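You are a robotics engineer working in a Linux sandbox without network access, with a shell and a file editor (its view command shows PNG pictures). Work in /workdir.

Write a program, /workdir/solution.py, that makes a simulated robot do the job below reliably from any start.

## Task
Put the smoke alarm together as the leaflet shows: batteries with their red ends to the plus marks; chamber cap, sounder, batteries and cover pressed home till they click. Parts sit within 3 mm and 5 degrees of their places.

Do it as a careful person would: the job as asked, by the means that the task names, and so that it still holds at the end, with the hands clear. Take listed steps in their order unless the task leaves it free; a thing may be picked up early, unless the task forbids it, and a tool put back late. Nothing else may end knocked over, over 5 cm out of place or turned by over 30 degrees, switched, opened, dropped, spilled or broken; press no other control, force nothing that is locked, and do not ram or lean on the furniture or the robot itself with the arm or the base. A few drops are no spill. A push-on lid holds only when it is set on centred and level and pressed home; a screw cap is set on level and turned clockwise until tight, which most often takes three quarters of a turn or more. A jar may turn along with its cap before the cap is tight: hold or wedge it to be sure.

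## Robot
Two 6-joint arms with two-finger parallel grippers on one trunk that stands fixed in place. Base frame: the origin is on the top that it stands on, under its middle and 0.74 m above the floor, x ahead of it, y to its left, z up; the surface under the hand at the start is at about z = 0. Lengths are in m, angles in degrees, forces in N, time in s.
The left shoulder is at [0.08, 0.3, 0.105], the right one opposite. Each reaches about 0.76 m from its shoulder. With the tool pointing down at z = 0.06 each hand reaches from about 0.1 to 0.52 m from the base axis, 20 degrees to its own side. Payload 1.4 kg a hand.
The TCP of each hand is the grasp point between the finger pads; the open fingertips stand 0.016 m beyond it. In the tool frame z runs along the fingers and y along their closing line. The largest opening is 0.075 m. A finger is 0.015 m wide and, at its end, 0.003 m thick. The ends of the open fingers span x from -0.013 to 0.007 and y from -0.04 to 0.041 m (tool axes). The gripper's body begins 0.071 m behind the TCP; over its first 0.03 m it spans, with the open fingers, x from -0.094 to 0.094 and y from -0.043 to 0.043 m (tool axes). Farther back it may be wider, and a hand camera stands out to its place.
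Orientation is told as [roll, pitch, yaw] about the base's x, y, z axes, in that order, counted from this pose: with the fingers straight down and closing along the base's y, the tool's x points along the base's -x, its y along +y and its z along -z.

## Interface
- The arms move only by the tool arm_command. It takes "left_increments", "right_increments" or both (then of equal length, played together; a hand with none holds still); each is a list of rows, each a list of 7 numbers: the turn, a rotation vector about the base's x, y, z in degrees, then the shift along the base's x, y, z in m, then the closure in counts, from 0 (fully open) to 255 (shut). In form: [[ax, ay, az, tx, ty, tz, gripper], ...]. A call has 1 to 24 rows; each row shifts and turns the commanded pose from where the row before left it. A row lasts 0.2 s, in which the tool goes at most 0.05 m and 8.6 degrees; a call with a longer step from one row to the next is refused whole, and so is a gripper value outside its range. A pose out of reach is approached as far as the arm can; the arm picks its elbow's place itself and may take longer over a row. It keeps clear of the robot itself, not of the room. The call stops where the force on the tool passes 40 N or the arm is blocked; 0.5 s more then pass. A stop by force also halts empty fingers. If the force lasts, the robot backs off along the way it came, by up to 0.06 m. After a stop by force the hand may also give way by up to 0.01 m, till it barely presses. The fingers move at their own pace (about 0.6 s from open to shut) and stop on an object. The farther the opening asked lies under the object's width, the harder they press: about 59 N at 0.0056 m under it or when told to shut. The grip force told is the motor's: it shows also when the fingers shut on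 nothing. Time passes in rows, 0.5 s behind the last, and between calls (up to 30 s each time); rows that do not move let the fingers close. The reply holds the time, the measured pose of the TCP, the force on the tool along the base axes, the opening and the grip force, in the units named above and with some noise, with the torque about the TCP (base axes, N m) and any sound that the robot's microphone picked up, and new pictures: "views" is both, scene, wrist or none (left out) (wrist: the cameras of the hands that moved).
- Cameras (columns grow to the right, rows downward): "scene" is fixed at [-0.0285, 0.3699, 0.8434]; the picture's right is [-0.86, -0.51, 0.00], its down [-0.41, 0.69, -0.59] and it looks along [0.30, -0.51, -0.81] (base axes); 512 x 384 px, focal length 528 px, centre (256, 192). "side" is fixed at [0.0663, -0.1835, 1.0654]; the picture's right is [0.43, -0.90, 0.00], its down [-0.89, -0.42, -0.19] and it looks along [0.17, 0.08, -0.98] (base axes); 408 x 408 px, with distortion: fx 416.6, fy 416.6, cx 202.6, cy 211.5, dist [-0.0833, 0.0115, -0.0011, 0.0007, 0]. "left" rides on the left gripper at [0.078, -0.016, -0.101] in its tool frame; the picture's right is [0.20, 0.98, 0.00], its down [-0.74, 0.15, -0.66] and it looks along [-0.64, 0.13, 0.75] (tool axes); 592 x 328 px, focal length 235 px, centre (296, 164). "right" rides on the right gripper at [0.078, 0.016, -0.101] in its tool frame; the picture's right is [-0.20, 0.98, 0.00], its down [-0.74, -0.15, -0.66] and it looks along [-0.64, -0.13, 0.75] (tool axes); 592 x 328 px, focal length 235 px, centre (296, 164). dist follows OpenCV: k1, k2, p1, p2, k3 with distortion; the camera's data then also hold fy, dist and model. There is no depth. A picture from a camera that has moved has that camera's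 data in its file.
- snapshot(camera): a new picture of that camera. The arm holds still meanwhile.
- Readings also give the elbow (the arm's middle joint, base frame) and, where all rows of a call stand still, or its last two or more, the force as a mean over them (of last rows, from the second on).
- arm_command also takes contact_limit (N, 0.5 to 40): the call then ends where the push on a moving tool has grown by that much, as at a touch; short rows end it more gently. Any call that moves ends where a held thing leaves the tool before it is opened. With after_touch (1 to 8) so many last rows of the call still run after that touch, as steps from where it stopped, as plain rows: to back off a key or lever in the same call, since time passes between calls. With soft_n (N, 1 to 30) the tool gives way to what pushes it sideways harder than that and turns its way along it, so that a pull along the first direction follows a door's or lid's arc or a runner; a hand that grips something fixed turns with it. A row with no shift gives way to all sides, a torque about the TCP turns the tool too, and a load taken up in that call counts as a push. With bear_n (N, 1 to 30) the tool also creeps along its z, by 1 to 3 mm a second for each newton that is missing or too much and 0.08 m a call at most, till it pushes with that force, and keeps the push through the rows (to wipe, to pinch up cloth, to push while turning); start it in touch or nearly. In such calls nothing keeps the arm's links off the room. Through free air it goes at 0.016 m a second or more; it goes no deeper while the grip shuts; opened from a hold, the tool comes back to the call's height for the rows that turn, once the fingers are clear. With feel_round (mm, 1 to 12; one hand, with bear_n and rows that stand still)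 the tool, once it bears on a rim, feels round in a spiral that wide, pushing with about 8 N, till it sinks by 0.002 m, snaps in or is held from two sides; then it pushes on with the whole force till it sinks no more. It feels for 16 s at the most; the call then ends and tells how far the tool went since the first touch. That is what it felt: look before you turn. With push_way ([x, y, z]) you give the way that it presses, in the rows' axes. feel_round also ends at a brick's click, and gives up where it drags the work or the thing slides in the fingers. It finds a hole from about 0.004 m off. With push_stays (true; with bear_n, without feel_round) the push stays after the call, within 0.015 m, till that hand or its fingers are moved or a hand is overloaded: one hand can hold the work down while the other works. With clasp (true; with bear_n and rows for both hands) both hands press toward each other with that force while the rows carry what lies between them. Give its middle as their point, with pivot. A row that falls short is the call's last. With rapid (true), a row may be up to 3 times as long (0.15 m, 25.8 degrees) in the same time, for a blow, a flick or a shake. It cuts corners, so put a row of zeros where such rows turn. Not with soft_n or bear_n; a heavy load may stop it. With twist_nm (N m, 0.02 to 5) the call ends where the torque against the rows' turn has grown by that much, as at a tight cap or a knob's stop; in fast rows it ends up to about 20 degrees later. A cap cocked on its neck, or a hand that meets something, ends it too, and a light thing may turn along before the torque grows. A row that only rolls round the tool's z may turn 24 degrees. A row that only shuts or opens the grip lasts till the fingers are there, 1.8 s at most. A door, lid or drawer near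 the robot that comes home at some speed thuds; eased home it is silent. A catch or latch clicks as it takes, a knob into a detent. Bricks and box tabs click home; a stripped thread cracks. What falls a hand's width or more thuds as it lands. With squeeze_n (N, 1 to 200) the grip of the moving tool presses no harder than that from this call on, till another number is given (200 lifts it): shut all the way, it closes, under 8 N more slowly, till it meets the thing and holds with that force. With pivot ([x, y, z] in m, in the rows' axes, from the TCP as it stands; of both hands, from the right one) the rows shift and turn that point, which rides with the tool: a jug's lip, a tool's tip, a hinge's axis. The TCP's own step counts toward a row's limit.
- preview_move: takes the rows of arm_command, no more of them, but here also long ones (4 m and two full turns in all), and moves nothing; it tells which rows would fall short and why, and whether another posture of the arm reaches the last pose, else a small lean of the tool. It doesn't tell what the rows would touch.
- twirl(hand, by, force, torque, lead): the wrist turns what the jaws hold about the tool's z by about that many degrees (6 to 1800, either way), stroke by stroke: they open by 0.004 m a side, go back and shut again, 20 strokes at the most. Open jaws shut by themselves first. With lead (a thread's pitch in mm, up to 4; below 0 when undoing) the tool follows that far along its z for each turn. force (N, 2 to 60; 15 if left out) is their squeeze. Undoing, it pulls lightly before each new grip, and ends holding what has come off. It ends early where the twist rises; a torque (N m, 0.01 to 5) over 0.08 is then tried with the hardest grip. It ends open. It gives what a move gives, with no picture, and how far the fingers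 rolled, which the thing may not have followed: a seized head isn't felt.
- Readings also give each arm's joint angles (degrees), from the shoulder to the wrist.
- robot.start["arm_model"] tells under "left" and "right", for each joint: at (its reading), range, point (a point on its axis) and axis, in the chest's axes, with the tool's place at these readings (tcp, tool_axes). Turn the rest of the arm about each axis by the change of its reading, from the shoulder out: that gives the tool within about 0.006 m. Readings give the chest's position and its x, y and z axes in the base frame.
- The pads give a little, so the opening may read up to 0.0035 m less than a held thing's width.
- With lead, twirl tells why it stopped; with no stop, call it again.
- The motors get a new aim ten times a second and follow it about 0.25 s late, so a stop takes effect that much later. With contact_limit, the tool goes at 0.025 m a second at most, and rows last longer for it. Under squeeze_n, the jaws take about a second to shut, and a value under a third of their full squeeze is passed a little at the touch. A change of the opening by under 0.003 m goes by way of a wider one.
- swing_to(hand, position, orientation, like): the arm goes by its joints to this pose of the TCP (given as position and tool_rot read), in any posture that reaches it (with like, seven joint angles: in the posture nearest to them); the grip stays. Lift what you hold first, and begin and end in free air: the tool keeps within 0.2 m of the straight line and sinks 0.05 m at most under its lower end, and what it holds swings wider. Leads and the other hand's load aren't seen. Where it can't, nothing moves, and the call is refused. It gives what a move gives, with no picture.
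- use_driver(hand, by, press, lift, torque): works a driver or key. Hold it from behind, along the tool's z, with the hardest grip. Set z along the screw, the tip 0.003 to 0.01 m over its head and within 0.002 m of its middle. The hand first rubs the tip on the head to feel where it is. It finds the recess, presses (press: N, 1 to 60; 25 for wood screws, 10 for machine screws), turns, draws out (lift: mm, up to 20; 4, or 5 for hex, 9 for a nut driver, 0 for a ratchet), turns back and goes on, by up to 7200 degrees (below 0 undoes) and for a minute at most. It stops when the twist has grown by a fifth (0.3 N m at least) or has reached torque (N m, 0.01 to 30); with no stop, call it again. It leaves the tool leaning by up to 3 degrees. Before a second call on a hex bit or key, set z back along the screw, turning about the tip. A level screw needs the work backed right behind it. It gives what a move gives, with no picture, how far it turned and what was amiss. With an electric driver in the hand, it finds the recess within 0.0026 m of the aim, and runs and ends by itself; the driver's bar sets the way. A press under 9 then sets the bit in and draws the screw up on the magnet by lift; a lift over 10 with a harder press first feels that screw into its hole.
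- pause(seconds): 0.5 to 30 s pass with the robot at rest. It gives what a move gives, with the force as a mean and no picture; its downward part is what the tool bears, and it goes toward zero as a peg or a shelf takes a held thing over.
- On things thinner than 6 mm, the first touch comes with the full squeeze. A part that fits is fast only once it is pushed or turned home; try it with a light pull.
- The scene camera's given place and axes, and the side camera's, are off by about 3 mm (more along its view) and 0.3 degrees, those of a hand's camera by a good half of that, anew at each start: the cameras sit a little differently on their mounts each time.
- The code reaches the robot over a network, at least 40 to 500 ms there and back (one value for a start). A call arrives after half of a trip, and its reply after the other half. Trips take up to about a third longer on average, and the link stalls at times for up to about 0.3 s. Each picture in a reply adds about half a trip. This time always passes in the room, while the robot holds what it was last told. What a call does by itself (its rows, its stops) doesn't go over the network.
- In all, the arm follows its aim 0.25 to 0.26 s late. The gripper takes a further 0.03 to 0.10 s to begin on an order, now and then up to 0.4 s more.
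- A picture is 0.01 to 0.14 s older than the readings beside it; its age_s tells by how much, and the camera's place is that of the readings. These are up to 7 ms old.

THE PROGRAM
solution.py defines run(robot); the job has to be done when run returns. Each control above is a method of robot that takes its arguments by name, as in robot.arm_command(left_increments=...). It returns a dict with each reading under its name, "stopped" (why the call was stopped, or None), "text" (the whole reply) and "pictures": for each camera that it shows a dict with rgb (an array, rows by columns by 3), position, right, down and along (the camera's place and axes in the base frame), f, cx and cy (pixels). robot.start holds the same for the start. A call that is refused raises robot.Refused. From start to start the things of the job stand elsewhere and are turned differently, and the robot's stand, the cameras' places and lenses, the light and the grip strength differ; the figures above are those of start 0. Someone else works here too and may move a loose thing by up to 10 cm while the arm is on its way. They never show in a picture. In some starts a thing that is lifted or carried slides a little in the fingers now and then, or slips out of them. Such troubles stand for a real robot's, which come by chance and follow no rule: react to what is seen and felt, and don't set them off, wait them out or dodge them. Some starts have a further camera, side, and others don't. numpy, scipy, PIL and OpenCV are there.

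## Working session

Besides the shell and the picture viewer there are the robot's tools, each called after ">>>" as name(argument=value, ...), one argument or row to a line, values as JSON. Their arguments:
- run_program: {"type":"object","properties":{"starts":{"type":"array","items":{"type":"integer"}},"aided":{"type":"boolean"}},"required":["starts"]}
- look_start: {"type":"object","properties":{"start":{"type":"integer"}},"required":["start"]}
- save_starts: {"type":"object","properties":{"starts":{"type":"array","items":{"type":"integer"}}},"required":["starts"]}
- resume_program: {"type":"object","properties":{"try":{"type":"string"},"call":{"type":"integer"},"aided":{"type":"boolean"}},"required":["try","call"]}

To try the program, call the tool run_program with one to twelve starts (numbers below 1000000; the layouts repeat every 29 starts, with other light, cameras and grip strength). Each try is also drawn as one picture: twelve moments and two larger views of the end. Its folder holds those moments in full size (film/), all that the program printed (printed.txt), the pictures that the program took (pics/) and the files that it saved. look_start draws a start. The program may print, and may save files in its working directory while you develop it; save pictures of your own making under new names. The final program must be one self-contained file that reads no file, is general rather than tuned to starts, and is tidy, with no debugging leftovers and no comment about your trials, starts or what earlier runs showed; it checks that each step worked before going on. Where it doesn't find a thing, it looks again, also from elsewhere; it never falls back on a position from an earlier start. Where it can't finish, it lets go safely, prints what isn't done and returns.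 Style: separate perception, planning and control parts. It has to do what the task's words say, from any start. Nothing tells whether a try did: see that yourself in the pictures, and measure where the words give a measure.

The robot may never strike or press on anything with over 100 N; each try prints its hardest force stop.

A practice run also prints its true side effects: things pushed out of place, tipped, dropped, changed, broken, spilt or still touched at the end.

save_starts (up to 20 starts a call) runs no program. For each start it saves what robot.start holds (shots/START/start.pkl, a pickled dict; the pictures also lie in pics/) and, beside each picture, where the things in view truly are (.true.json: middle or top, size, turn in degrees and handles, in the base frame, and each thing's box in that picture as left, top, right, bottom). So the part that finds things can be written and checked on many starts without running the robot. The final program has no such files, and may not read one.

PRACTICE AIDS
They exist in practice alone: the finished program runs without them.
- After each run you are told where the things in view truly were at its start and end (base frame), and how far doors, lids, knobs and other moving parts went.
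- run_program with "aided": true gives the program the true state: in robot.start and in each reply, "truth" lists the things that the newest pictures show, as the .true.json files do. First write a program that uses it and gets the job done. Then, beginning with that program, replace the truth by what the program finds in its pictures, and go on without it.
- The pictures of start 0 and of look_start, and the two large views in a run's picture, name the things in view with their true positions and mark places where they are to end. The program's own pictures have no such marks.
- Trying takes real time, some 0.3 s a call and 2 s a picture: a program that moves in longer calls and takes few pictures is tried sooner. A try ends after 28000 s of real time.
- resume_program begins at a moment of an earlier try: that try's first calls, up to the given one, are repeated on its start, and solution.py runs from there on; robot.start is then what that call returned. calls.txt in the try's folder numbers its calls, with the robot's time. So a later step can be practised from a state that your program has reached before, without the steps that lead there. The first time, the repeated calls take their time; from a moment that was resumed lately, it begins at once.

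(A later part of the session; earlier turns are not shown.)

View /workdir/tmp/a.png

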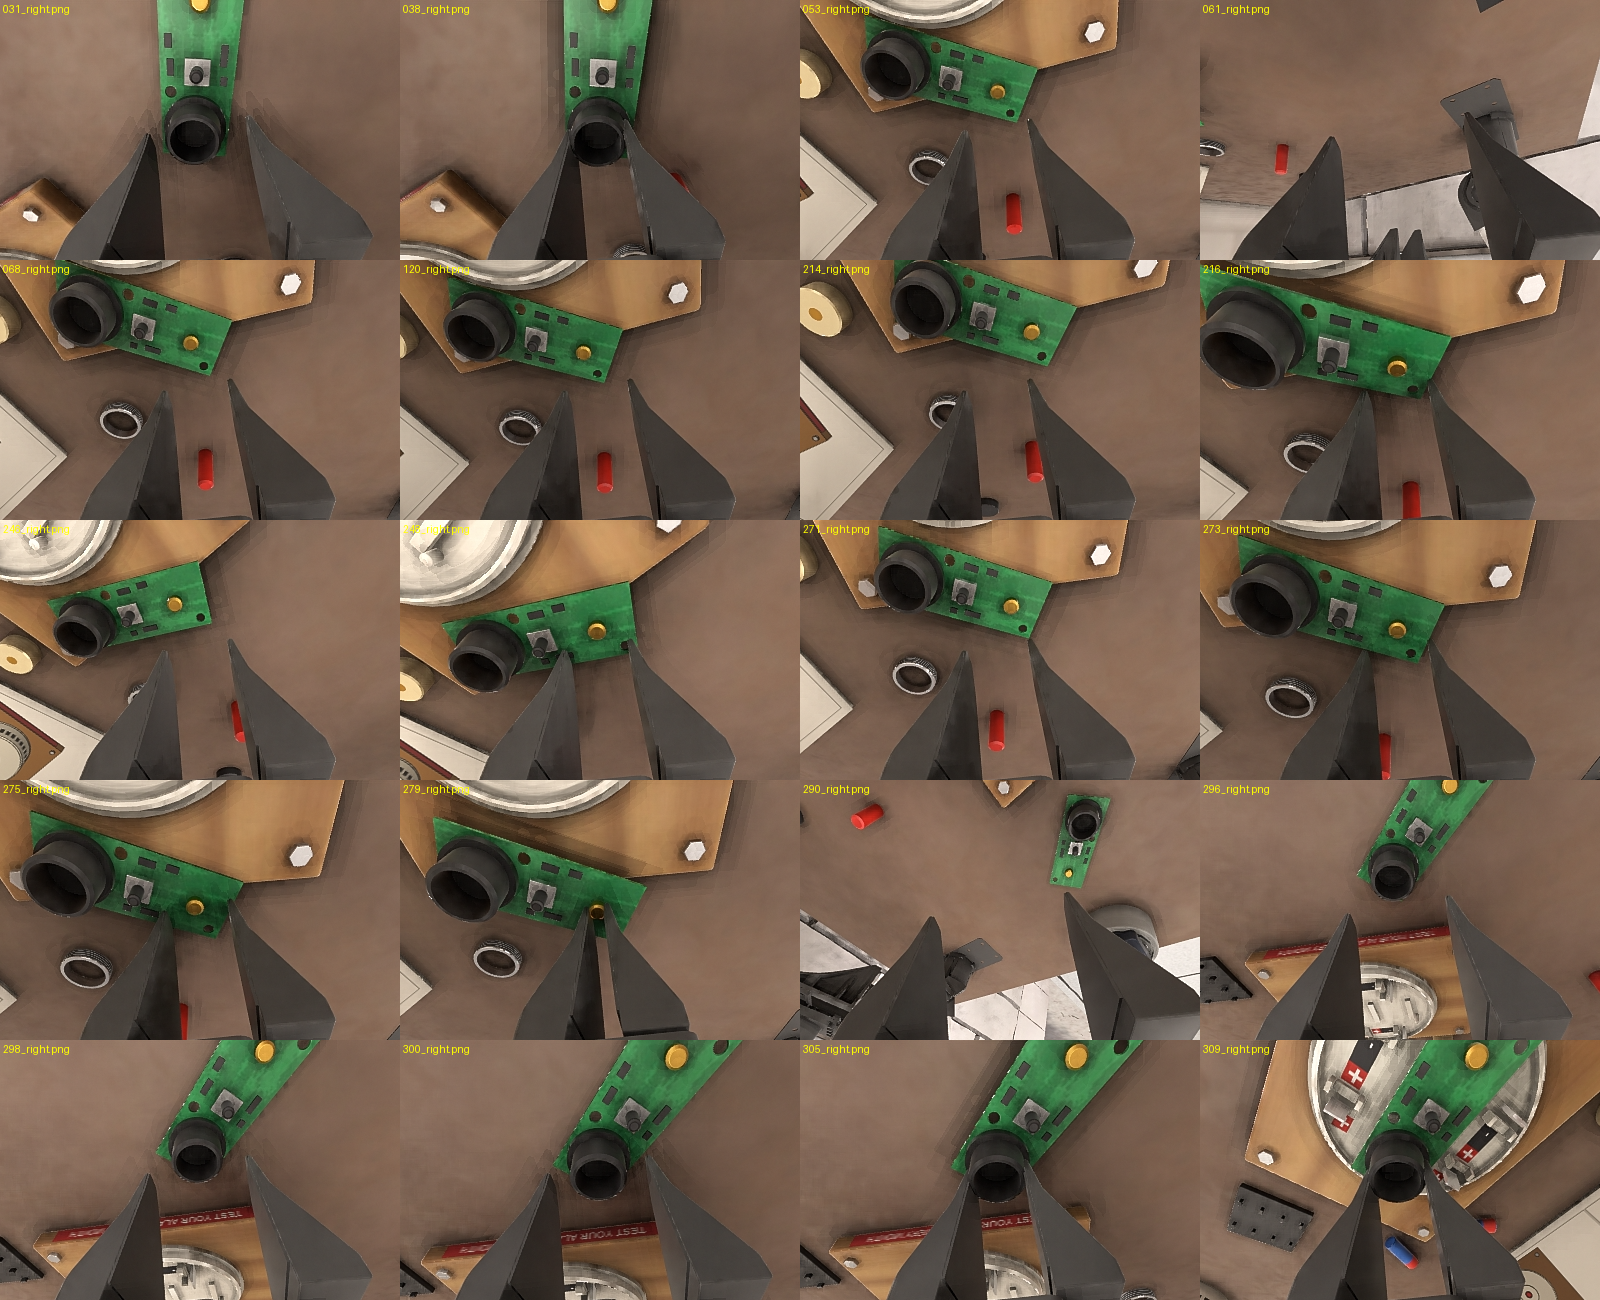

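```bash
cd /workdir && cat src/c_perception.py
```

```text
from b_things import *  # BUILD-DROP


# =============================================================================
# Perception
# =============================================================================

# Colours as log red/green, log blue/green and log brightness, taken relative to the
# table's: the middle and the spread of each.
COLOURS = {
    "table": ((0, 0, -0.1), (0.04, 0.04, 0.35)),
    "wood": ((0.11, -0.3, 0.15), (0.06, 0.12, 0.35)),
    "white": ((-0.16, 0.08, 0.72), (0.05, 0.05, 0.25)),
    "cream": ((-0.08, -0.14, 0.45), (0.045, 0.08, 0.4)),
    "dark": ((-0.16, 0.1, -0.65), (0.055, 0.055, 0.5)),
    "green": ((-0.7, -0.28, -0.1), (0.25, 0.15, 0.4)),
    "blue": ((-0.5, 0.6, 0), (0.22, 0.2, 0.45)),
    "red": ((0.85, 0.02, -0.3), (0.35, 0.17, 0.55)),
}
TABLE_TINT = np.array([0.2, -0.14, 4.5])
PALETTE = list(COLOURS) + ["glint"]


class View:
    """A picture, the pose of its camera, and the solids known to stand in its way."""

    def __init__(self, picture, T=None, blockers=()):
        self.picture, self.rgb = picture, np.asarray(picture["rgb"], np.float32)
        self.focal = np.array([picture["f"], picture.get("fy", picture["f"])])
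        self.centre = np.array([picture["cx"], picture["cy"]]) - 0.5
        self.distortion = picture.get("dist")
        if T is None:
            axes = np.c_[picture["right"], picture["down"], picture["along"]]
            T = pose(Rotation.from_matrix(axes).as_matrix(), 1000 * np.array(picture["position"]))
        self.T, self.blockers = T, list(blockers)

    @property
    def eye(self):
        return self.T[:3, 3]

    def project(self, points):
        local = apply(inv(self.T), points)
        flat = np.where(local[..., 2:] > 10, local[..., :2] / np.maximum(local[..., 2:], 10), 5.0)
        if self.distortion is not None:
            k1, k2, p1, p2, k3 = self.distortion
            x, y, r2 = flat[..., :1], flat[..., 1:], np.minimum((flat ** 2).sum(-1, keepdims=True), 2)
            flat = (flat * (1 + r2 * (k1 + r2 * (k2 + r2 * k3)) + 2 * (p1 * y + p2 * x)) + r2 * (p2, p1))
        return flat * self.focal + self.centre

    def rays(self, pixels):
        flat = (np.asarray(pixels, float) - self.centre) / self.focal
        if self.distortion is not None:
            flat = cv2.undistortPoints(flat[:, None], np.eye(3), np.array(self.distortion, float))[:, 0]
        return np.c_[flat, np.ones(len(flat))] @ self.T[:3, :3].T

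    def behind(self, solids):
        """The same view with more in its way."""
        return View(self.picture, self.T, self.blockers + list(solids))

    def seen_from(self, T):
        """The same view, with the camera and what is in its way moved to where it truly was."""
        return View(self.picture, T, placed(self.blockers, T @ inv(self.T)))

    def doubt(self, point):
        """How far off a place on the table may be when it is told from this view."""
        return 2 + 0.008 * norm(self.eye - point) ** 2 / self.eye[Z]

    def inside(self, pixels, border=0):
        return ((pixels >= border) & (pixels < np.array(self.rgb.shape[1::-1]) - 1 - border)).all(-1)

    def pick(self, image, points):
        """The values of an image of this view at the points; zero outside it."""
        pixels = self.project(points)
        column, row = np.moveaxis(np.clip(pixels + 0.5, 0, np.array(image.shape[1::-1]) - 1).astype(int), -1, 0)
        return image[row, column] * self.inside(pixels)[..., None]

    def sees(self, points, margin=1.5):
        return self.inside(self.project(points), 3) & ~hidden(self.eye, points, self.blockers, margin)

    def tints(self):
        r, g, b = np.log(self.rgb + 6).transpose(2, 0, 1)
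        return np.dstack([r - g, b - g, (r + g + b) / 3])

    @cached_property
    def table_tint(self):
        """The tint of the table: the one that, with the wood and the greys that go with it, accounts for most of the picture."""
        tints = self.tints()[::6, ::6].reshape(-1, 3)

        def likeness(middles, spread):
            return np.exp(-(((tints - middles[..., None, :]) / spread) ** 2).sum(-1))

        casts = np.mgrid[-0.24:0.25:0.04, -0.24:0.25:0.04, 0.1:1].reshape(3, -1).T
        table, wood, grey = (likeness(TABLE_TINT + casts + COLOURS[name][0], (0.05, 0.06, depth)).mean(1) ** 0.5
                             for name, depth in (("table", 0.5), ("wood", 0.5), ("white", 9)))
        mode = TABLE_TINT + casts[np.argmax((table + 0.7 * wood + 0.7 * grey) * np.exp(-2 * norm(casts, axis=1) ** 2))]
        for _ in range(5):
            weights = likeness(mode, (0.05, 0.05, 0.3)) * likeness(TABLE_TINT, (9, 9, 0.6))
            mode = (weights @ tints + mode) / (weights.sum() + 1)
        return mode

    @cached_property
    def balanced(self):
        """The picture without its camera's colour cast."""
        red, blue, _ = TABLE_TINT - self.table_tint
        return self.rgb * np.exp([red, 0, blue], dtype=np.float32)

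    @cached_property
    def colours(self):
        """For each pixel, the chance of each colour of the palette; a glint is a thin light line."""
        tints = self.tints() - self.table_tint.astype(np.float32)
        odds = np.dstack([(1 + (((tints - middle) / spread) ** 2).sum(-1) / 4) ** -4
                          for middle, spread in np.array(list(COLOURS.values()), np.float32)])
        chances = odds / (odds.sum(-1, keepdims=True) + 1e-3)
        ridges = cv2.morphologyEx(cv2.GaussianBlur(tints[..., 2] + tints[..., 1], None, 0.6), cv2.MORPH_TOPHAT, np.ones((13, 13)))
        return np.dstack([chances, np.clip(ridges / 0.3 - 0.3, 0, 1) * (1 - chances[..., 0])])

    @cached_property
    def open(self):
        """1 for each pixel that no blocker covers, else 0."""
        return self.uncovered(self.blockers)

    def uncovered(self, solids):
        mask = np.ones(self.rgb.shape[:2], np.uint8)
        for solid in solids:
            corners = apply(inv(self.T), solid.corners)
            ahead, behind = corners[corners[:, Z] > 20], corners[corners[:, Z] <= 20, None]
            cuts = behind + (ahead - behind) * (20 - behind[..., Z:]) / (ahead - behind)[..., Z:]
            if len(ahead):
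                pixels = self.project(apply(self.T, np.vstack([ahead, *cuts])))
                cv2.fillConvexPoly(mask, cv2.convexHull(pixels.round().astype(np.int32)), 0)
        return mask.astype(np.float32)


def scattered(low, high, count):
    """Points spread evenly over a rectangle."""
    return low + np.subtract(high, low) * (np.arange(1, count + 1)[:, None] * (0.7549, 0.5698) % 1)


def patches(view, thing, T, count):
    """Points of the thing that show a known colour and points just outside its silhouette.

    Returns them in the thing's frame with a weight for each colour of the palette; the
    weighted chances of those colours add up to 1 where the thing shows perfectly.
    """
    back = inv(T)
    eye = apply(back, view.eye)
    pixel = norm(eye) / view.focal[0]
    rim = pixel + max(0.16 * thing.radius, 5.0, 3 * pixel)
    pixels = view.project(apply(T, thing.corners))
    rays = view.rays(scattered(pixels.min(0) - 1.2 * rim / pixel, pixels.max(0) + 1.2 * rim / pixel, count))
    ends = eye + 4 * norm(eye) * rays @ back[:3, :3].T
    depths, blur, fringe = (np.array([solid.entry(eye, ends, margin) for solid in thing.solids]) for margin in (0, pixel, rim))
    depth, shown = depths.min(0), np.array([str(solid.colour) for solid in thing.solids])[depths.argmin(0)]
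    hit = np.isfinite(depth)
    around = np.isfinite(fringe.min(0)) & ~np.isfinite(blur.min(0))
    level = (thing.corners.mean(0) - eye) @ (ends - eye).T / ((ends - eye) ** 2).sum(1)
    points = eye + (ends - eye) * np.where(hit, depth, level)[:, None]
    weights = np.zeros((len(points), len(PALETTE)), np.float32)
    for colour in set(shown[hit]) & set(PALETTE):
        mine = hit & (shown == colour)
        weights[mine, PALETTE.index(colour)] = mine.sum() ** -0.5
    weights /= max(weights.sum(), 1e-6)
    weights[around] = -weights.sum(0) / max(around.sum(), 1)
    used = weights.any(1)
    return points[used], weights[used]


class Matcher:
    """Rates how well the colours of a view agree with a thing near a given pose.

    With a lone weight, that much of the rating asks for bare table all round the thing.
    """

    def __init__(self, view, thing, T, lone=0.0, count=520):
        self.view = view
        self.points, weights = patches(view, thing, T, count)
        self.shares = np.c_[np.maximum(weights, 0).sum(1), np.maximum(-weights, 0).sum(1)]
        weights[:, 0] += lone * self.shares[:, 1]
        used = np.flatnonzero(weights.any(0))
        self.weights, self.lone = weights[:, used], lone
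        self.image = np.dstack([view.colours[..., used] * view.open[..., None], view.open])

    def rating(self, poses):
        """The rating of each pose, and the share of the thing that is in sight there."""
        values = self.view.pick(self.image, apply(poses, self.points))
        agreement = np.einsum("...pc,pc->...p", values[..., :-1], self.weights) @ (self.shares > 0)
        seen = values[..., -1] @ self.shares
        return (agreement / np.maximum(seen, 0.2)).sum(-1) - self.lone, seen.min(-1)


def search(rate, T, spread, rounds=8, count=240, seed=0):
    """The best rated pose about T, by drawing ever closer round the best draws."""
    random = np.random.default_rng(seed)
    middle, scatter = np.zeros(6), np.diag(np.square(spread, dtype=float))
    for turn_number in range(rounds):
        steps = random.multivariate_normal(middle, scatter, count * (4 if turn_number == 0 else 1))
        merit = rate(nudged(T, steps)) - 0.004 * ((steps / np.maximum(spread, 1e-6)) ** 2).sum(1)
        best = steps[np.argsort(-merit)[:count // 10]]
        middle, scatter = best.mean(0), 0.25 * scatter + np.cov(best.T)
    T = nudged(T, middle)
    return T, float(rate(T))


def find_edges(view, outline, reach):
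    """For samples of edges in the view's frame: the normals and the pixels where the edges are."""
    pixels = view.project(outline[:, :3])
    along = view.project(outline[:, :3] + 0.1 * outline[:, 3:6]) - pixels
    along /= norm(along, axis=1, keepdims=True) + 1e-9
    normals = along[:, ::-1] * (-1, 1)
    across = view.project(outline[:, :3] + 0.1 * outline[:, 6:9]) - pixels
    normals *= np.where((across * normals).sum(1) < 0, -1, 1)[:, None]
    half = max(3, int(reach))
    offsets = np.arange(-4 * reach - half - 1, 4 * reach + half + 1.01) / 4
    profile = 0
    for aside in (-1, 0, 1):
        grid = ((pixels + aside * along)[:, None] + offsets[:, None] * normals[:, None]).astype(np.float32)
        profile = profile + cv2.remap(view.balanced, grid, None, cv2.INTER_CUBIC, borderMode=cv2.BORDER_REPLICATE) / 3
    rise, offsets, change = profile[:, 2 * half:] - profile[:, :-2 * half], offsets[half:-half], outline[:, 9:]
    strength = np.where(change.any(1)[:, None], np.einsum("nsc,nc->ns", rise, change), norm(rise, axis=2) / 1.7)
    peak = (strength * np.exp(-0.5 * (offsets / reach) ** 2))[:, 1:-1].argmax(1) + 1
    before, top, after = (strength[np.arange(len(peak)), peak + k] for k in (-1, 0, 1))
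    offset = offsets[peak] + 0.25 * np.clip((before - after) / (2 * (before - 2 * top + after) - 1e-6), -1, 1)
    found = (top > 4) & (np.abs(offset) < reach - 0.3)
    return found, normals, pixels + offset[:, None] * normals


def visible_outline(view, thing, T):
    eye = apply(inv(T), view.eye)
    outline = thing.outline(eye)
    return outline[~hidden(eye, outline[:, :3], thing.solids, -0.6) & view.sees(apply(T, outline[:, :3]))]


def fit(views, thing, guess, spread, reaches=(6, 4, 2.5, 2), start=None, axes=np.eye(3)):
    """The pose that lays the thing's outline on the edges in the views, and the share that it meets.

    The spread tells how far the pose may lie from the guess, along and about the axes.
    """
    T, share = guess if start is None else start, 0.0
    stiffness = np.kron(np.eye(2), axes) / np.square(spread) @ np.kron(np.eye(2), axes.T)
    probes = np.vstack([np.zeros(6), 0.01 * np.eye(6)])
    for reach in reaches:
        matches, total = [], 0
        for view in views:
            outline = visible_outline(view, thing, T)
            if len(outline):
                found, normals, pixels = find_edges(view, moved(outline, T), reach)
                matches.append((view, outline[found, :3], normals[found], pixels[found]))
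                total += len(outline)
        if total < 12:
            return T, 0.0
        for _ in range(5):
            misses = np.hstack([((view.project(apply(nudged(T, probes), points)) - pixels) * normals).sum(-1)
                                for view, points, normals, pixels in matches])
            slopes = (misses[1:] - misses[0]) / 0.01
            weighted = slopes / (1 + (5 * misses[0] / reach) ** 2) / (0.3 * reach) ** 2
            T = nudged(T, -np.linalg.solve(weighted @ slopes.T + stiffness,
                                           weighted @ misses[0] + stiffness @ gap(guess, T)))
        share = (np.abs(misses[0]) < 0.7).sum() / total
    return T, share


def sight(view, thing, T, doubt):
    """The camera's pose as told by a fixed thing at T in its picture, or None."""
    spread = np.array([1, 1, 1, 0.4, 0.4, 0.4]) * doubt
    seen, share = fit([view], thing, T, spread, (8, 5, 3, 2, 2))
    for seed in range(3):
        if share < 0.75:
            start, _ = search(joint_rating([view], thing, T), T, doubt * np.array([1, 1, 0.6, 0.15, 0.15, 0.2]), seed=seed)
            seen, share = max((seen, share), fit([view], thing, T, spread, (14, 10, 7, 5, 3, 2, 2), start),
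                              key=lambda result: result[1])
    return T @ inv(seen) @ view.T if share > 0.65 else None


def joint_rating(views, thing, T):
    """A rating of poses near T over all views, each counting as far as it shows the thing."""
    matchers = [Matcher(view, thing, T) for view in views]

    def rate(poses):
        ratings, shares = np.moveaxis([matcher.rating(poses) for matcher in matchers], 1, 0)
        return (ratings * shares).sum(0) / np.maximum(shares.sum(0), 0.7)

    return rate


def print_rating(views):
    """A rating of poses of the leaflet: how well its light and dark fields go with the brightness seen."""
    points = np.vstack([scattered((x0, y0), (x1, y1), 24) for x0, x1, y0, y1, _ in PRINT])
    points = np.maximum(apply(SHEET, np.c_[points, np.zeros(len(points))]), (-999, -999, 0))
    shades = np.repeat([field[-1] for field in PRINT], 24)
    maps = [np.dstack([np.clip(view.tints()[..., 2] - view.table_tint[2], -0.1, 1), view.open]) for view in views]

    def rate(poses):
        total, in_sight = 0, 0
        for view, levels in zip(views, maps):
            light, seen = np.moveaxis(view.pick(levels, apply(poses, points)), -1, 0)
            count = seen.sum(-1, keepdims=True) + 1e-6
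            a, b = (seen * (each - (seen * each).sum(-1, keepdims=True) / count) for each in (light, shades))
            total += (a * b).sum(-1) / np.sqrt(((a * a).sum(-1) + 0.5) * ((b * b).sum(-1) + 20)) * seen.mean(-1)
            in_sight += seen.mean(-1)
        return total / np.maximum(in_sight, 0.5)

    return rate


def sweep(rate, frame, xs, ys, yaws):
    """The best rated pose among those standing on a grid in the frame."""
    x, y, yaw = (axis.ravel() for axis in np.meshgrid(xs, ys, yaws))
    poses = frame @ standing(x, y, yaw)
    return poses[np.argmax(np.concatenate([rate(batch) for batch in np.array_split(poses, len(poses) // 1000 + 1)]))]


def guess_base(views):
    """The pose on the table at which the colours of the views suit the base best."""
    ray = views[0].T[:3, Z]
    middle = np.clip((views[0].eye - ray * views[0].eye[Z] / min(ray[Z], -0.3))[:2], (200, -350), (450, 350))
    T = sweep(joint_rating(views, BASE, standing(*middle)), np.eye(4),
              np.arange(120, 521, 20), np.arange(-440, 441, 20), np.arange(-75, 91, 15))
    return search(joint_rating(views, BASE, T), T, (15, 15, 0, 0, 0, 6), 6, 100)[0]


def find_base(views):
    """The pose of the base as views of one fixed camera show it, or None."""
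    guess = guess_base(views)
    T, share = best_fit(fit(views, BASE, guess, (12, 12, 0.01, 0.01, 0.01, 5), (5, 3, 2, 2), guess @ turn(Z, yaw))
                        for yaw in (0, -4, 4, -8, 8))
    return T if share > 0.45 else None


def glimpse_base(view):
    """The rough pose of the base as the camera of an uncalibrated hand shows it, or None."""
    for guess in guess_base([view]) @ turn(Z, np.array([0, -20, 20, -40, 40])):
        camera = sight(view, BASE, guess, 25)
        if camera is not None and view.seen_from(camera).sees(apply(guess, ring_points(BAY_X, RIM, 12))).mean() > 0.3:
            return upright(view.T @ inv(camera) @ guess)


def find_leaflet(views, base):
    rate = print_rating(views)
    T = sweep(rate, base, np.arange(200, 361, 10), np.arange(-240, 241, 12), np.arange(-24, 25, 4))
    T, rating = search(rate, T, (10, 10, 0, 0, 0, 4), 6, 100)
    return fit(views, LEAFLET, T, (4, 4, 0.01, 0.01, 0.01, 2), (4, 3, 2))[0] if rating > 0.6 else None


def blobs(view, thing, base, count):
    """Places where the view shows a patch of the thing's main colour and size amid bare table."""
    colour, size, height, _ = HALLMARKS[thing]
    x, y = np.mgrid[-380:421:4, -600:601:4]
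    places = apply(base, np.dstack([x, y, np.full(x.shape, height)]))
    chances = np.dstack([view.colours[..., PALETTE.index(colour)], 1 - view.colours[..., 0]])
    levels = view.pick(chances * view.open[..., None], places)
    inner, outer = (cv2.GaussianBlur(levels, None, width * size) for width in (0.15, 0.45))
    response = (inner[..., 0] - outer[..., 0]) * (1 - outer[..., 1]) ** 2
    peaks = (response == cv2.dilate(response, np.ones((size // 2 + 3,) * 2))) & (response > 0.02)
    return places[peaks][np.argsort(-response[peaks])[:count], :2]


def right_way_round(view, thing, T):
    """The pose of a thing; that of a battery is turned end for end if its red band shows on the other side."""
    if thing is not BATTERY:
        return T
    poses = np.array([T, T @ END_FOR_END])
    bands = apply(poses, np.c_[scattered((-4, -25), (4, -12), 40), np.full(40, 13)])
    here, there = (np.mean(view.pick(view.colours, band)[:, PALETTE.index("red")] * view.sees(band)) for band in bands)
    return poses[int(there > here + 0.3)]


def examine(view, thing, place):
    """The best pose of a thing that stands near the place, and its rating."""
    size, trials = HALLMARKS[thing][1], []
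    steps = np.linspace(-0.8, 0.8, 9 if thing.round else 7) * size
    for yaw in [0] if thing.round else range(0, 360, 60):
        rate = lone_rating(view, thing, standing(*place, yaw), 200)
        T = sweep(rate, standing(*place, yaw), steps, steps, [0] if thing.round else (-20, 0, 20))
        trials.append((rate(T), T))
    T = right_way_round(view, thing, max(trials, key=lambda trial: trial[0])[1])
    return search(lone_rating(view, thing, T), T, (0.2 * size, 0.2 * size, 0, 0, 0, 10 * (not thing.round)), 4, 40)


def lone_rating(view, thing, T, count=520):
    """A rating of poses near T for a thing that lies by itself on the table."""
    matcher = Matcher(view, thing, T, 0.6, count)

    def rate(poses):
        rating, seen = matcher.rating(poses)
        return rating - np.maximum(0.7 - seen, 0)

    return rate


def find_things(view, base, wanted):
    """Those of the wanted things that a view shows, each with its pose and rating.

    What has been found is masked in the view for the things that follow.
    """
    found = []
    for thing in filter(wanted.count, HALLMARKS):
        trials = [examine(view, thing, place) for place in blobs(view, thing, base, 10 if thing is SCREEN else 4)]
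        for T, rating in sorted(trials, key=lambda trial: -trial[1]):
            kept = [U for other, U, _ in found if other is thing]
            if rating > HALLMARKS[thing][3] and len(kept) < wanted.count(thing) and all(distance(T, U) > 28 for U in kept):
                found.append((thing, T, rating))
                view.open = view.open * cv2.erode(view.uncovered(placed(thing.solids, T)), np.ones((3, 3)))
    return found


def best_fit(fits):
    return max(fits, key=lambda result: result[1])


def refit(view, thing, calm, spread, axes, least=0.7, gain=0.12):
    """A fit that may stray by the spread from a calm one, if that is clearly better; else the calm one."""
    T, share = calm
    if share + gain > 1:
        return calm
    steps = np.random.default_rng(0).normal(size=(10, 6)) * spread @ np.kron(np.eye(2), axes.T)
    loose = best_fit(fit([view], thing, T, spread, (8, 5, 3, 2, 2), nudged(T, 0.7 * step), axes) for step in steps)
    return loose if loose[1] > max(share + gain, least) else calm


def locate(view, part, T, doubt):
    """The pose of a part that stands near T, and the share of its outline that the view bears out.

    While the doubt is great, the share is zero where the colours are not the part's, as with a battery the other way round.
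    """
    start, depths, spin = T, (0,), 0.01 if part.round else doubt
    if doubt > 2:
        start, _ = search(joint_rating([view], part, T), T, (doubt, doubt, 0.3 * doubt, 0, 0, 0.5 * spin))
        depths = (0, -5, 5, -10, 10)
    spread = (doubt + 2, doubt + 2, min(doubt, 6) + 1, 0.5, 0.5, spin)
    ray = (start[:3, 3] - view.eye) / norm(start[:3, 3] - view.eye)
    calm = best_fit(fit([view], part, T, spread, (5, 3, 2, 2), shift(*ray * depth) @ start) for depth in depths)
    T, share = refit(view, part, calm, (3, 3, 3, 7, 0.3, 2), T[:3, :3]) if part is BATTERY else calm
    T = right_way_round(view, part, T)
    return T, share * (doubt < 5 or joint_rating([view], part, T)(T) > 0.38)


def locate_held(view, part, T):
    """The same for a part in the fingers, with the view and the poses in the tool's frame.

    A slide across the line of sight shows plainly; one along it takes much better proof.
    The circuit board hangs by one end and may also have swung a long way.
    """
    spin = 0.01 if part.round else 1.5
    calm = fit([view], part.in_hand, T, (1.5, 1.5, 0.5, 0.3, 1, spin))
    across = refit(view, part.in_hand, calm, (4, 1, 0.5, 0.3, 1.5, spin), turn(Y, -33)[:3, :3])
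    best = refit(view, part.in_hand, across, (4, 1, 4, 0.3, 7, spin), np.eye(3), 0.85, 0.25)
    if part is CIRCUIT and best[1] < 0.68:
        spread = (7, 5, 7, 3, 10, 7)
        starts = [search(joint_rating([view], part, T), T, spread, seed=seed)[0] for seed in range(3)]
        best = best_fit([best] + [fit([view], part, T, spread, (8, 5, 3, 2, 2), start) for start in starts])
    return best


def locate_seated(view, part, seat):
    """The same for a part that has been let go at its seat."""
    spread, reaches = ((0.7, 0.7, 1.5, 0.5, 0.5, 0.1), (4, 3, 2)) if part is SCREEN else ((2, 2, 2, 1, 1, 1), (6, 4, 2.5, 2))
    return fit([view], part.in_place, seat, spread, reaches)
```

```bash
cd /workdir && sed -n 1,150p src/a_geometry.py; cat dv.py | head -40
```

```text
"""Assembles the smoke alarm with two arms and their wrist cameras.

Lengths are in mm and angles in degrees. Poses are 4 x 4 matrices.
"""
import re
from contextlib import suppress
from copy import copy
from functools import cached_property
from itertools import islice, product

import cv2
import numpy as np
from scipy.optimize import least_squares
from scipy.spatial import ConvexHull
from scipy.spatial.transform import Rotation

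inv = np.linalg.inv
norm = np.linalg.norm
X, Y, Z = 0, 1, 2


class Setback(Exception):
    """A step did not work out."""


class Surprise(Setback):
    """Things turned out to lie otherwise than a plan took them to."""


class Blocked(Setback):
    """An arm has no way to where it should go."""


# =============================================================================
# Geometry
# =============================================================================

def pose(rotation=np.eye(3), position=(0, 0, 0)):
    rotation, position = np.asarray(rotation), np.asarray(position)
    T = np.zeros(np.broadcast_shapes(rotation.shape[:-2], position.shape[:-1]) + (4, 4))
    T[..., :3, :3], T[..., :3, 3], T[..., 3, 3] = rotation, position, 1
    return T


def shift(x=0, y=0, z=0):
    return pose(position=np.stack(np.broadcast_arrays(x, y, z), -1))


def turn(axis, angle):
    c, s = np.cos(np.radians(angle)), np.sin(np.radians(angle))
    T = np.zeros(np.shape(angle) + (4, 4)) + np.eye(4)
    i, j = (axis + 1) % 3, (axis + 2) % 3
    T[..., i, i], T[..., i, j], T[..., j, i], T[..., j, j] = c, -s, s, c
    return T


def standing(x, y, yaw=0, z=0):
    return shift(x, y, z) @ turn(Z, yaw)


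def apply(T, points):
    points = np.asarray(points, float)
    moved = np.atleast_2d(points) @ np.swapaxes(T[..., :3, :3], -1, -2) + T[..., None, :3, 3]
    return moved[..., 0, :] if points.ndim == 1 else moved


def nudged(T, step):
    """T shifted by step[:3] and turned about its own origin by step[3:], in outer axes."""
    step = np.asarray(step, float)
    spin = Rotation.from_rotvec(step[..., 3:].reshape(-1, 3), degrees=True).as_matrix().reshape(step.shape[:-1] + (3, 3))
    return pose(spin @ T[..., :3, :3], T[..., :3, 3] + step[..., :3])


def gap(A, B):
    """The step that nudges A into B."""
    spin = Rotation.from_matrix(B[..., :3, :3] @ np.swapaxes(A[..., :3, :3], -1, -2))
    return np.concatenate([B[..., :3, 3] - A[..., :3, 3], spin.as_rotvec(degrees=True)], -1)


def distance(A, B):
    return norm((A - B)[:3, 3])


def heading(vector):
    return np.degrees(np.arctan2(vector[..., 1], vector[..., 0]))


def upright(T):
    """The pose on the table that is nearest to T."""
    return standing(*T[:2, 3], heading(T[:3, X]))


def wrapped(angle):  # BUILD-DROP
    return (angle + 180) % 360 - 180  # BUILD-DROP


class Solid:
    """A convex body with a colour."""

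    def __init__(self, corners, colour=None, planes=None):
        self.corners, self.colour = np.asarray(corners, float), colour
        if planes is None:
            planes = np.unique(ConvexHull(self.corners).equations.round(5), axis=0)
        self.planes = planes

    def at(self, T):
        return Solid(apply(T, self.corners), self.colour, self.planes @ inv(T))

    def clearance(self, points):
        """How far the points lie outside; never more than the true distance."""
        return (points @ self.planes[:, :3].T + self.planes[:, 3]).max(-1)

    def entry(self, eye, points, margin=0.0):
        """The share of the way from the eye to each point at which the body begins, or inf."""
        start = self.planes[:, :3] @ eye + self.planes[:, 3] - margin
        slope = (points - eye) @ self.planes[:, :3].T + 1e-9
        crossing = -start / slope
        enter = np.where(slope < 0, crossing, 0).max(-1)
        leave = np.where(slope > 0, crossing, np.inf).min(-1)
        return np.where(enter < leave, np.maximum(enter, 0), np.inf)


def block(xs, ys, zs, colour=None):
    return Solid([(x, y, z) for x in xs for y in ys for z in zs], colour)


def ring_points(radius, z, count, x=0.0, y=0.0):
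    a = (np.arange(count) + 0.5) * 2 * np.pi / count
    return np.c_[x + radius * np.cos(a), y + radius * np.sin(a), np.full(count, z)]


def drum(radius, zs, colour=None, x=0.0, y=0.0):
    return Solid(np.vstack([ring_points(radius, z, 24, x, y) for z in zs]), colour)


def placed(solids, T):
    return [solid.at(T) for solid in solids]


def hidden(eye, points, solids, margin):
    covered = np.zeros(len(points), bool)
    for solid in solids:
        covered |= solid.entry(eye, points, margin) < 1
    return covered


# =============================================================================
# The robot
# =============================================================================

"dev helpers"
import sys;sys.path.insert(0,'/workdir/src');sys.path.insert(0,'/workdir')
import pickle,json,time,glob
from c_perception import *
from tools import *
np.set_printoptions(precision=2,suppress=True,linewidth=200)
def readq(d,h):
    T=pose(Rotation.from_euler('xyz',d[h+'_tool_rot'],degrees=True).as_matrix()@DOWN[:3,:3],1000*np.array(d[h+'_position']))
    return inverse(SIDES[h],T)
def overlay(view,items,s=3,box=None,pad=20,gamma=.75):
    im=cv2.resize((255*(view.rgb/255)**gamma).astype(np.uint8),None,fx=s,fy=s,interpolation=cv2.INTER_CUBIC);U=[]
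    for th,T in items:
        o=visible_outline(view,th,T)
        if not len(o): continue
        uv=view.project(apply(T,o[:,:3]));U.append(uv)
        f,n,px=find_edges(view,moved(o,T),2);ok=f&(np.abs(((px-uv)*n).sum(1))<.7)
        for p,k in zip((uv+.5)*s-.5,ok): cv2.circle(im,(int(p[0]*16),int(p[1]*16)),16,(0,255,255) if k else (255,0,255),-1,cv2.LINE_AA,4)
    if box=='auto' and U:
        u=U[0];box=np.r_[np.maximum(u.min(0)-pad,0),u.max(0)+pad].astype(int)
    if box is not None and not isinstance(box,str): im=im[box[1]*s:box[3]*s,box[0]*s:box[2]*s]
    return im
NAMES={'circuit board':CIRCUIT,'insect screen':SCREEN,'chamber cap':CAP,'sounder':SOUNDER,'red test plunger':PLUNGER,'blue battery':BATTERY,'alarm cover':COVER}
def tpose(t):
    c=1000*np.array(t['centre']);return standing(c[0],c[1],t['yaw']+90,max(0,c[2]-500*t['size'][2]) if c[2]-500*t['size'][2]>2 else 0)
def tboard(tr):
    r=[t for t in tr if t['name']=='battery rest'][0]
    return standing(1000*r['centre'][0],1000*r['centre'][1],r['yaw']+90)@shift(56,185)
def bundle(groups,make,par,free,reaches=(4,3,2,2,2,2),sig=3.):
    """groups: list of dict(views,T,T0,spread,[arg]); make(par,arg)->Thing"""
    par=dict(par);p0=dict(par);probes=np.vstack([np.zeros(6),0.01*np.eye(6)])
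    for reach in reaches:
        H=np.eye(len(free))/sig**2;g=np.array([par[k]-p0[k] for k in free])/sig**2;R=[]
        ths={}
        def mk(k,arg):
            if (k,arg) not in ths:
                p=dict(par)
                if k: p[k]+=.01
                ths[k,arg]=make(p,arg)
            return ths[k,arg]
        for G in groups:
```

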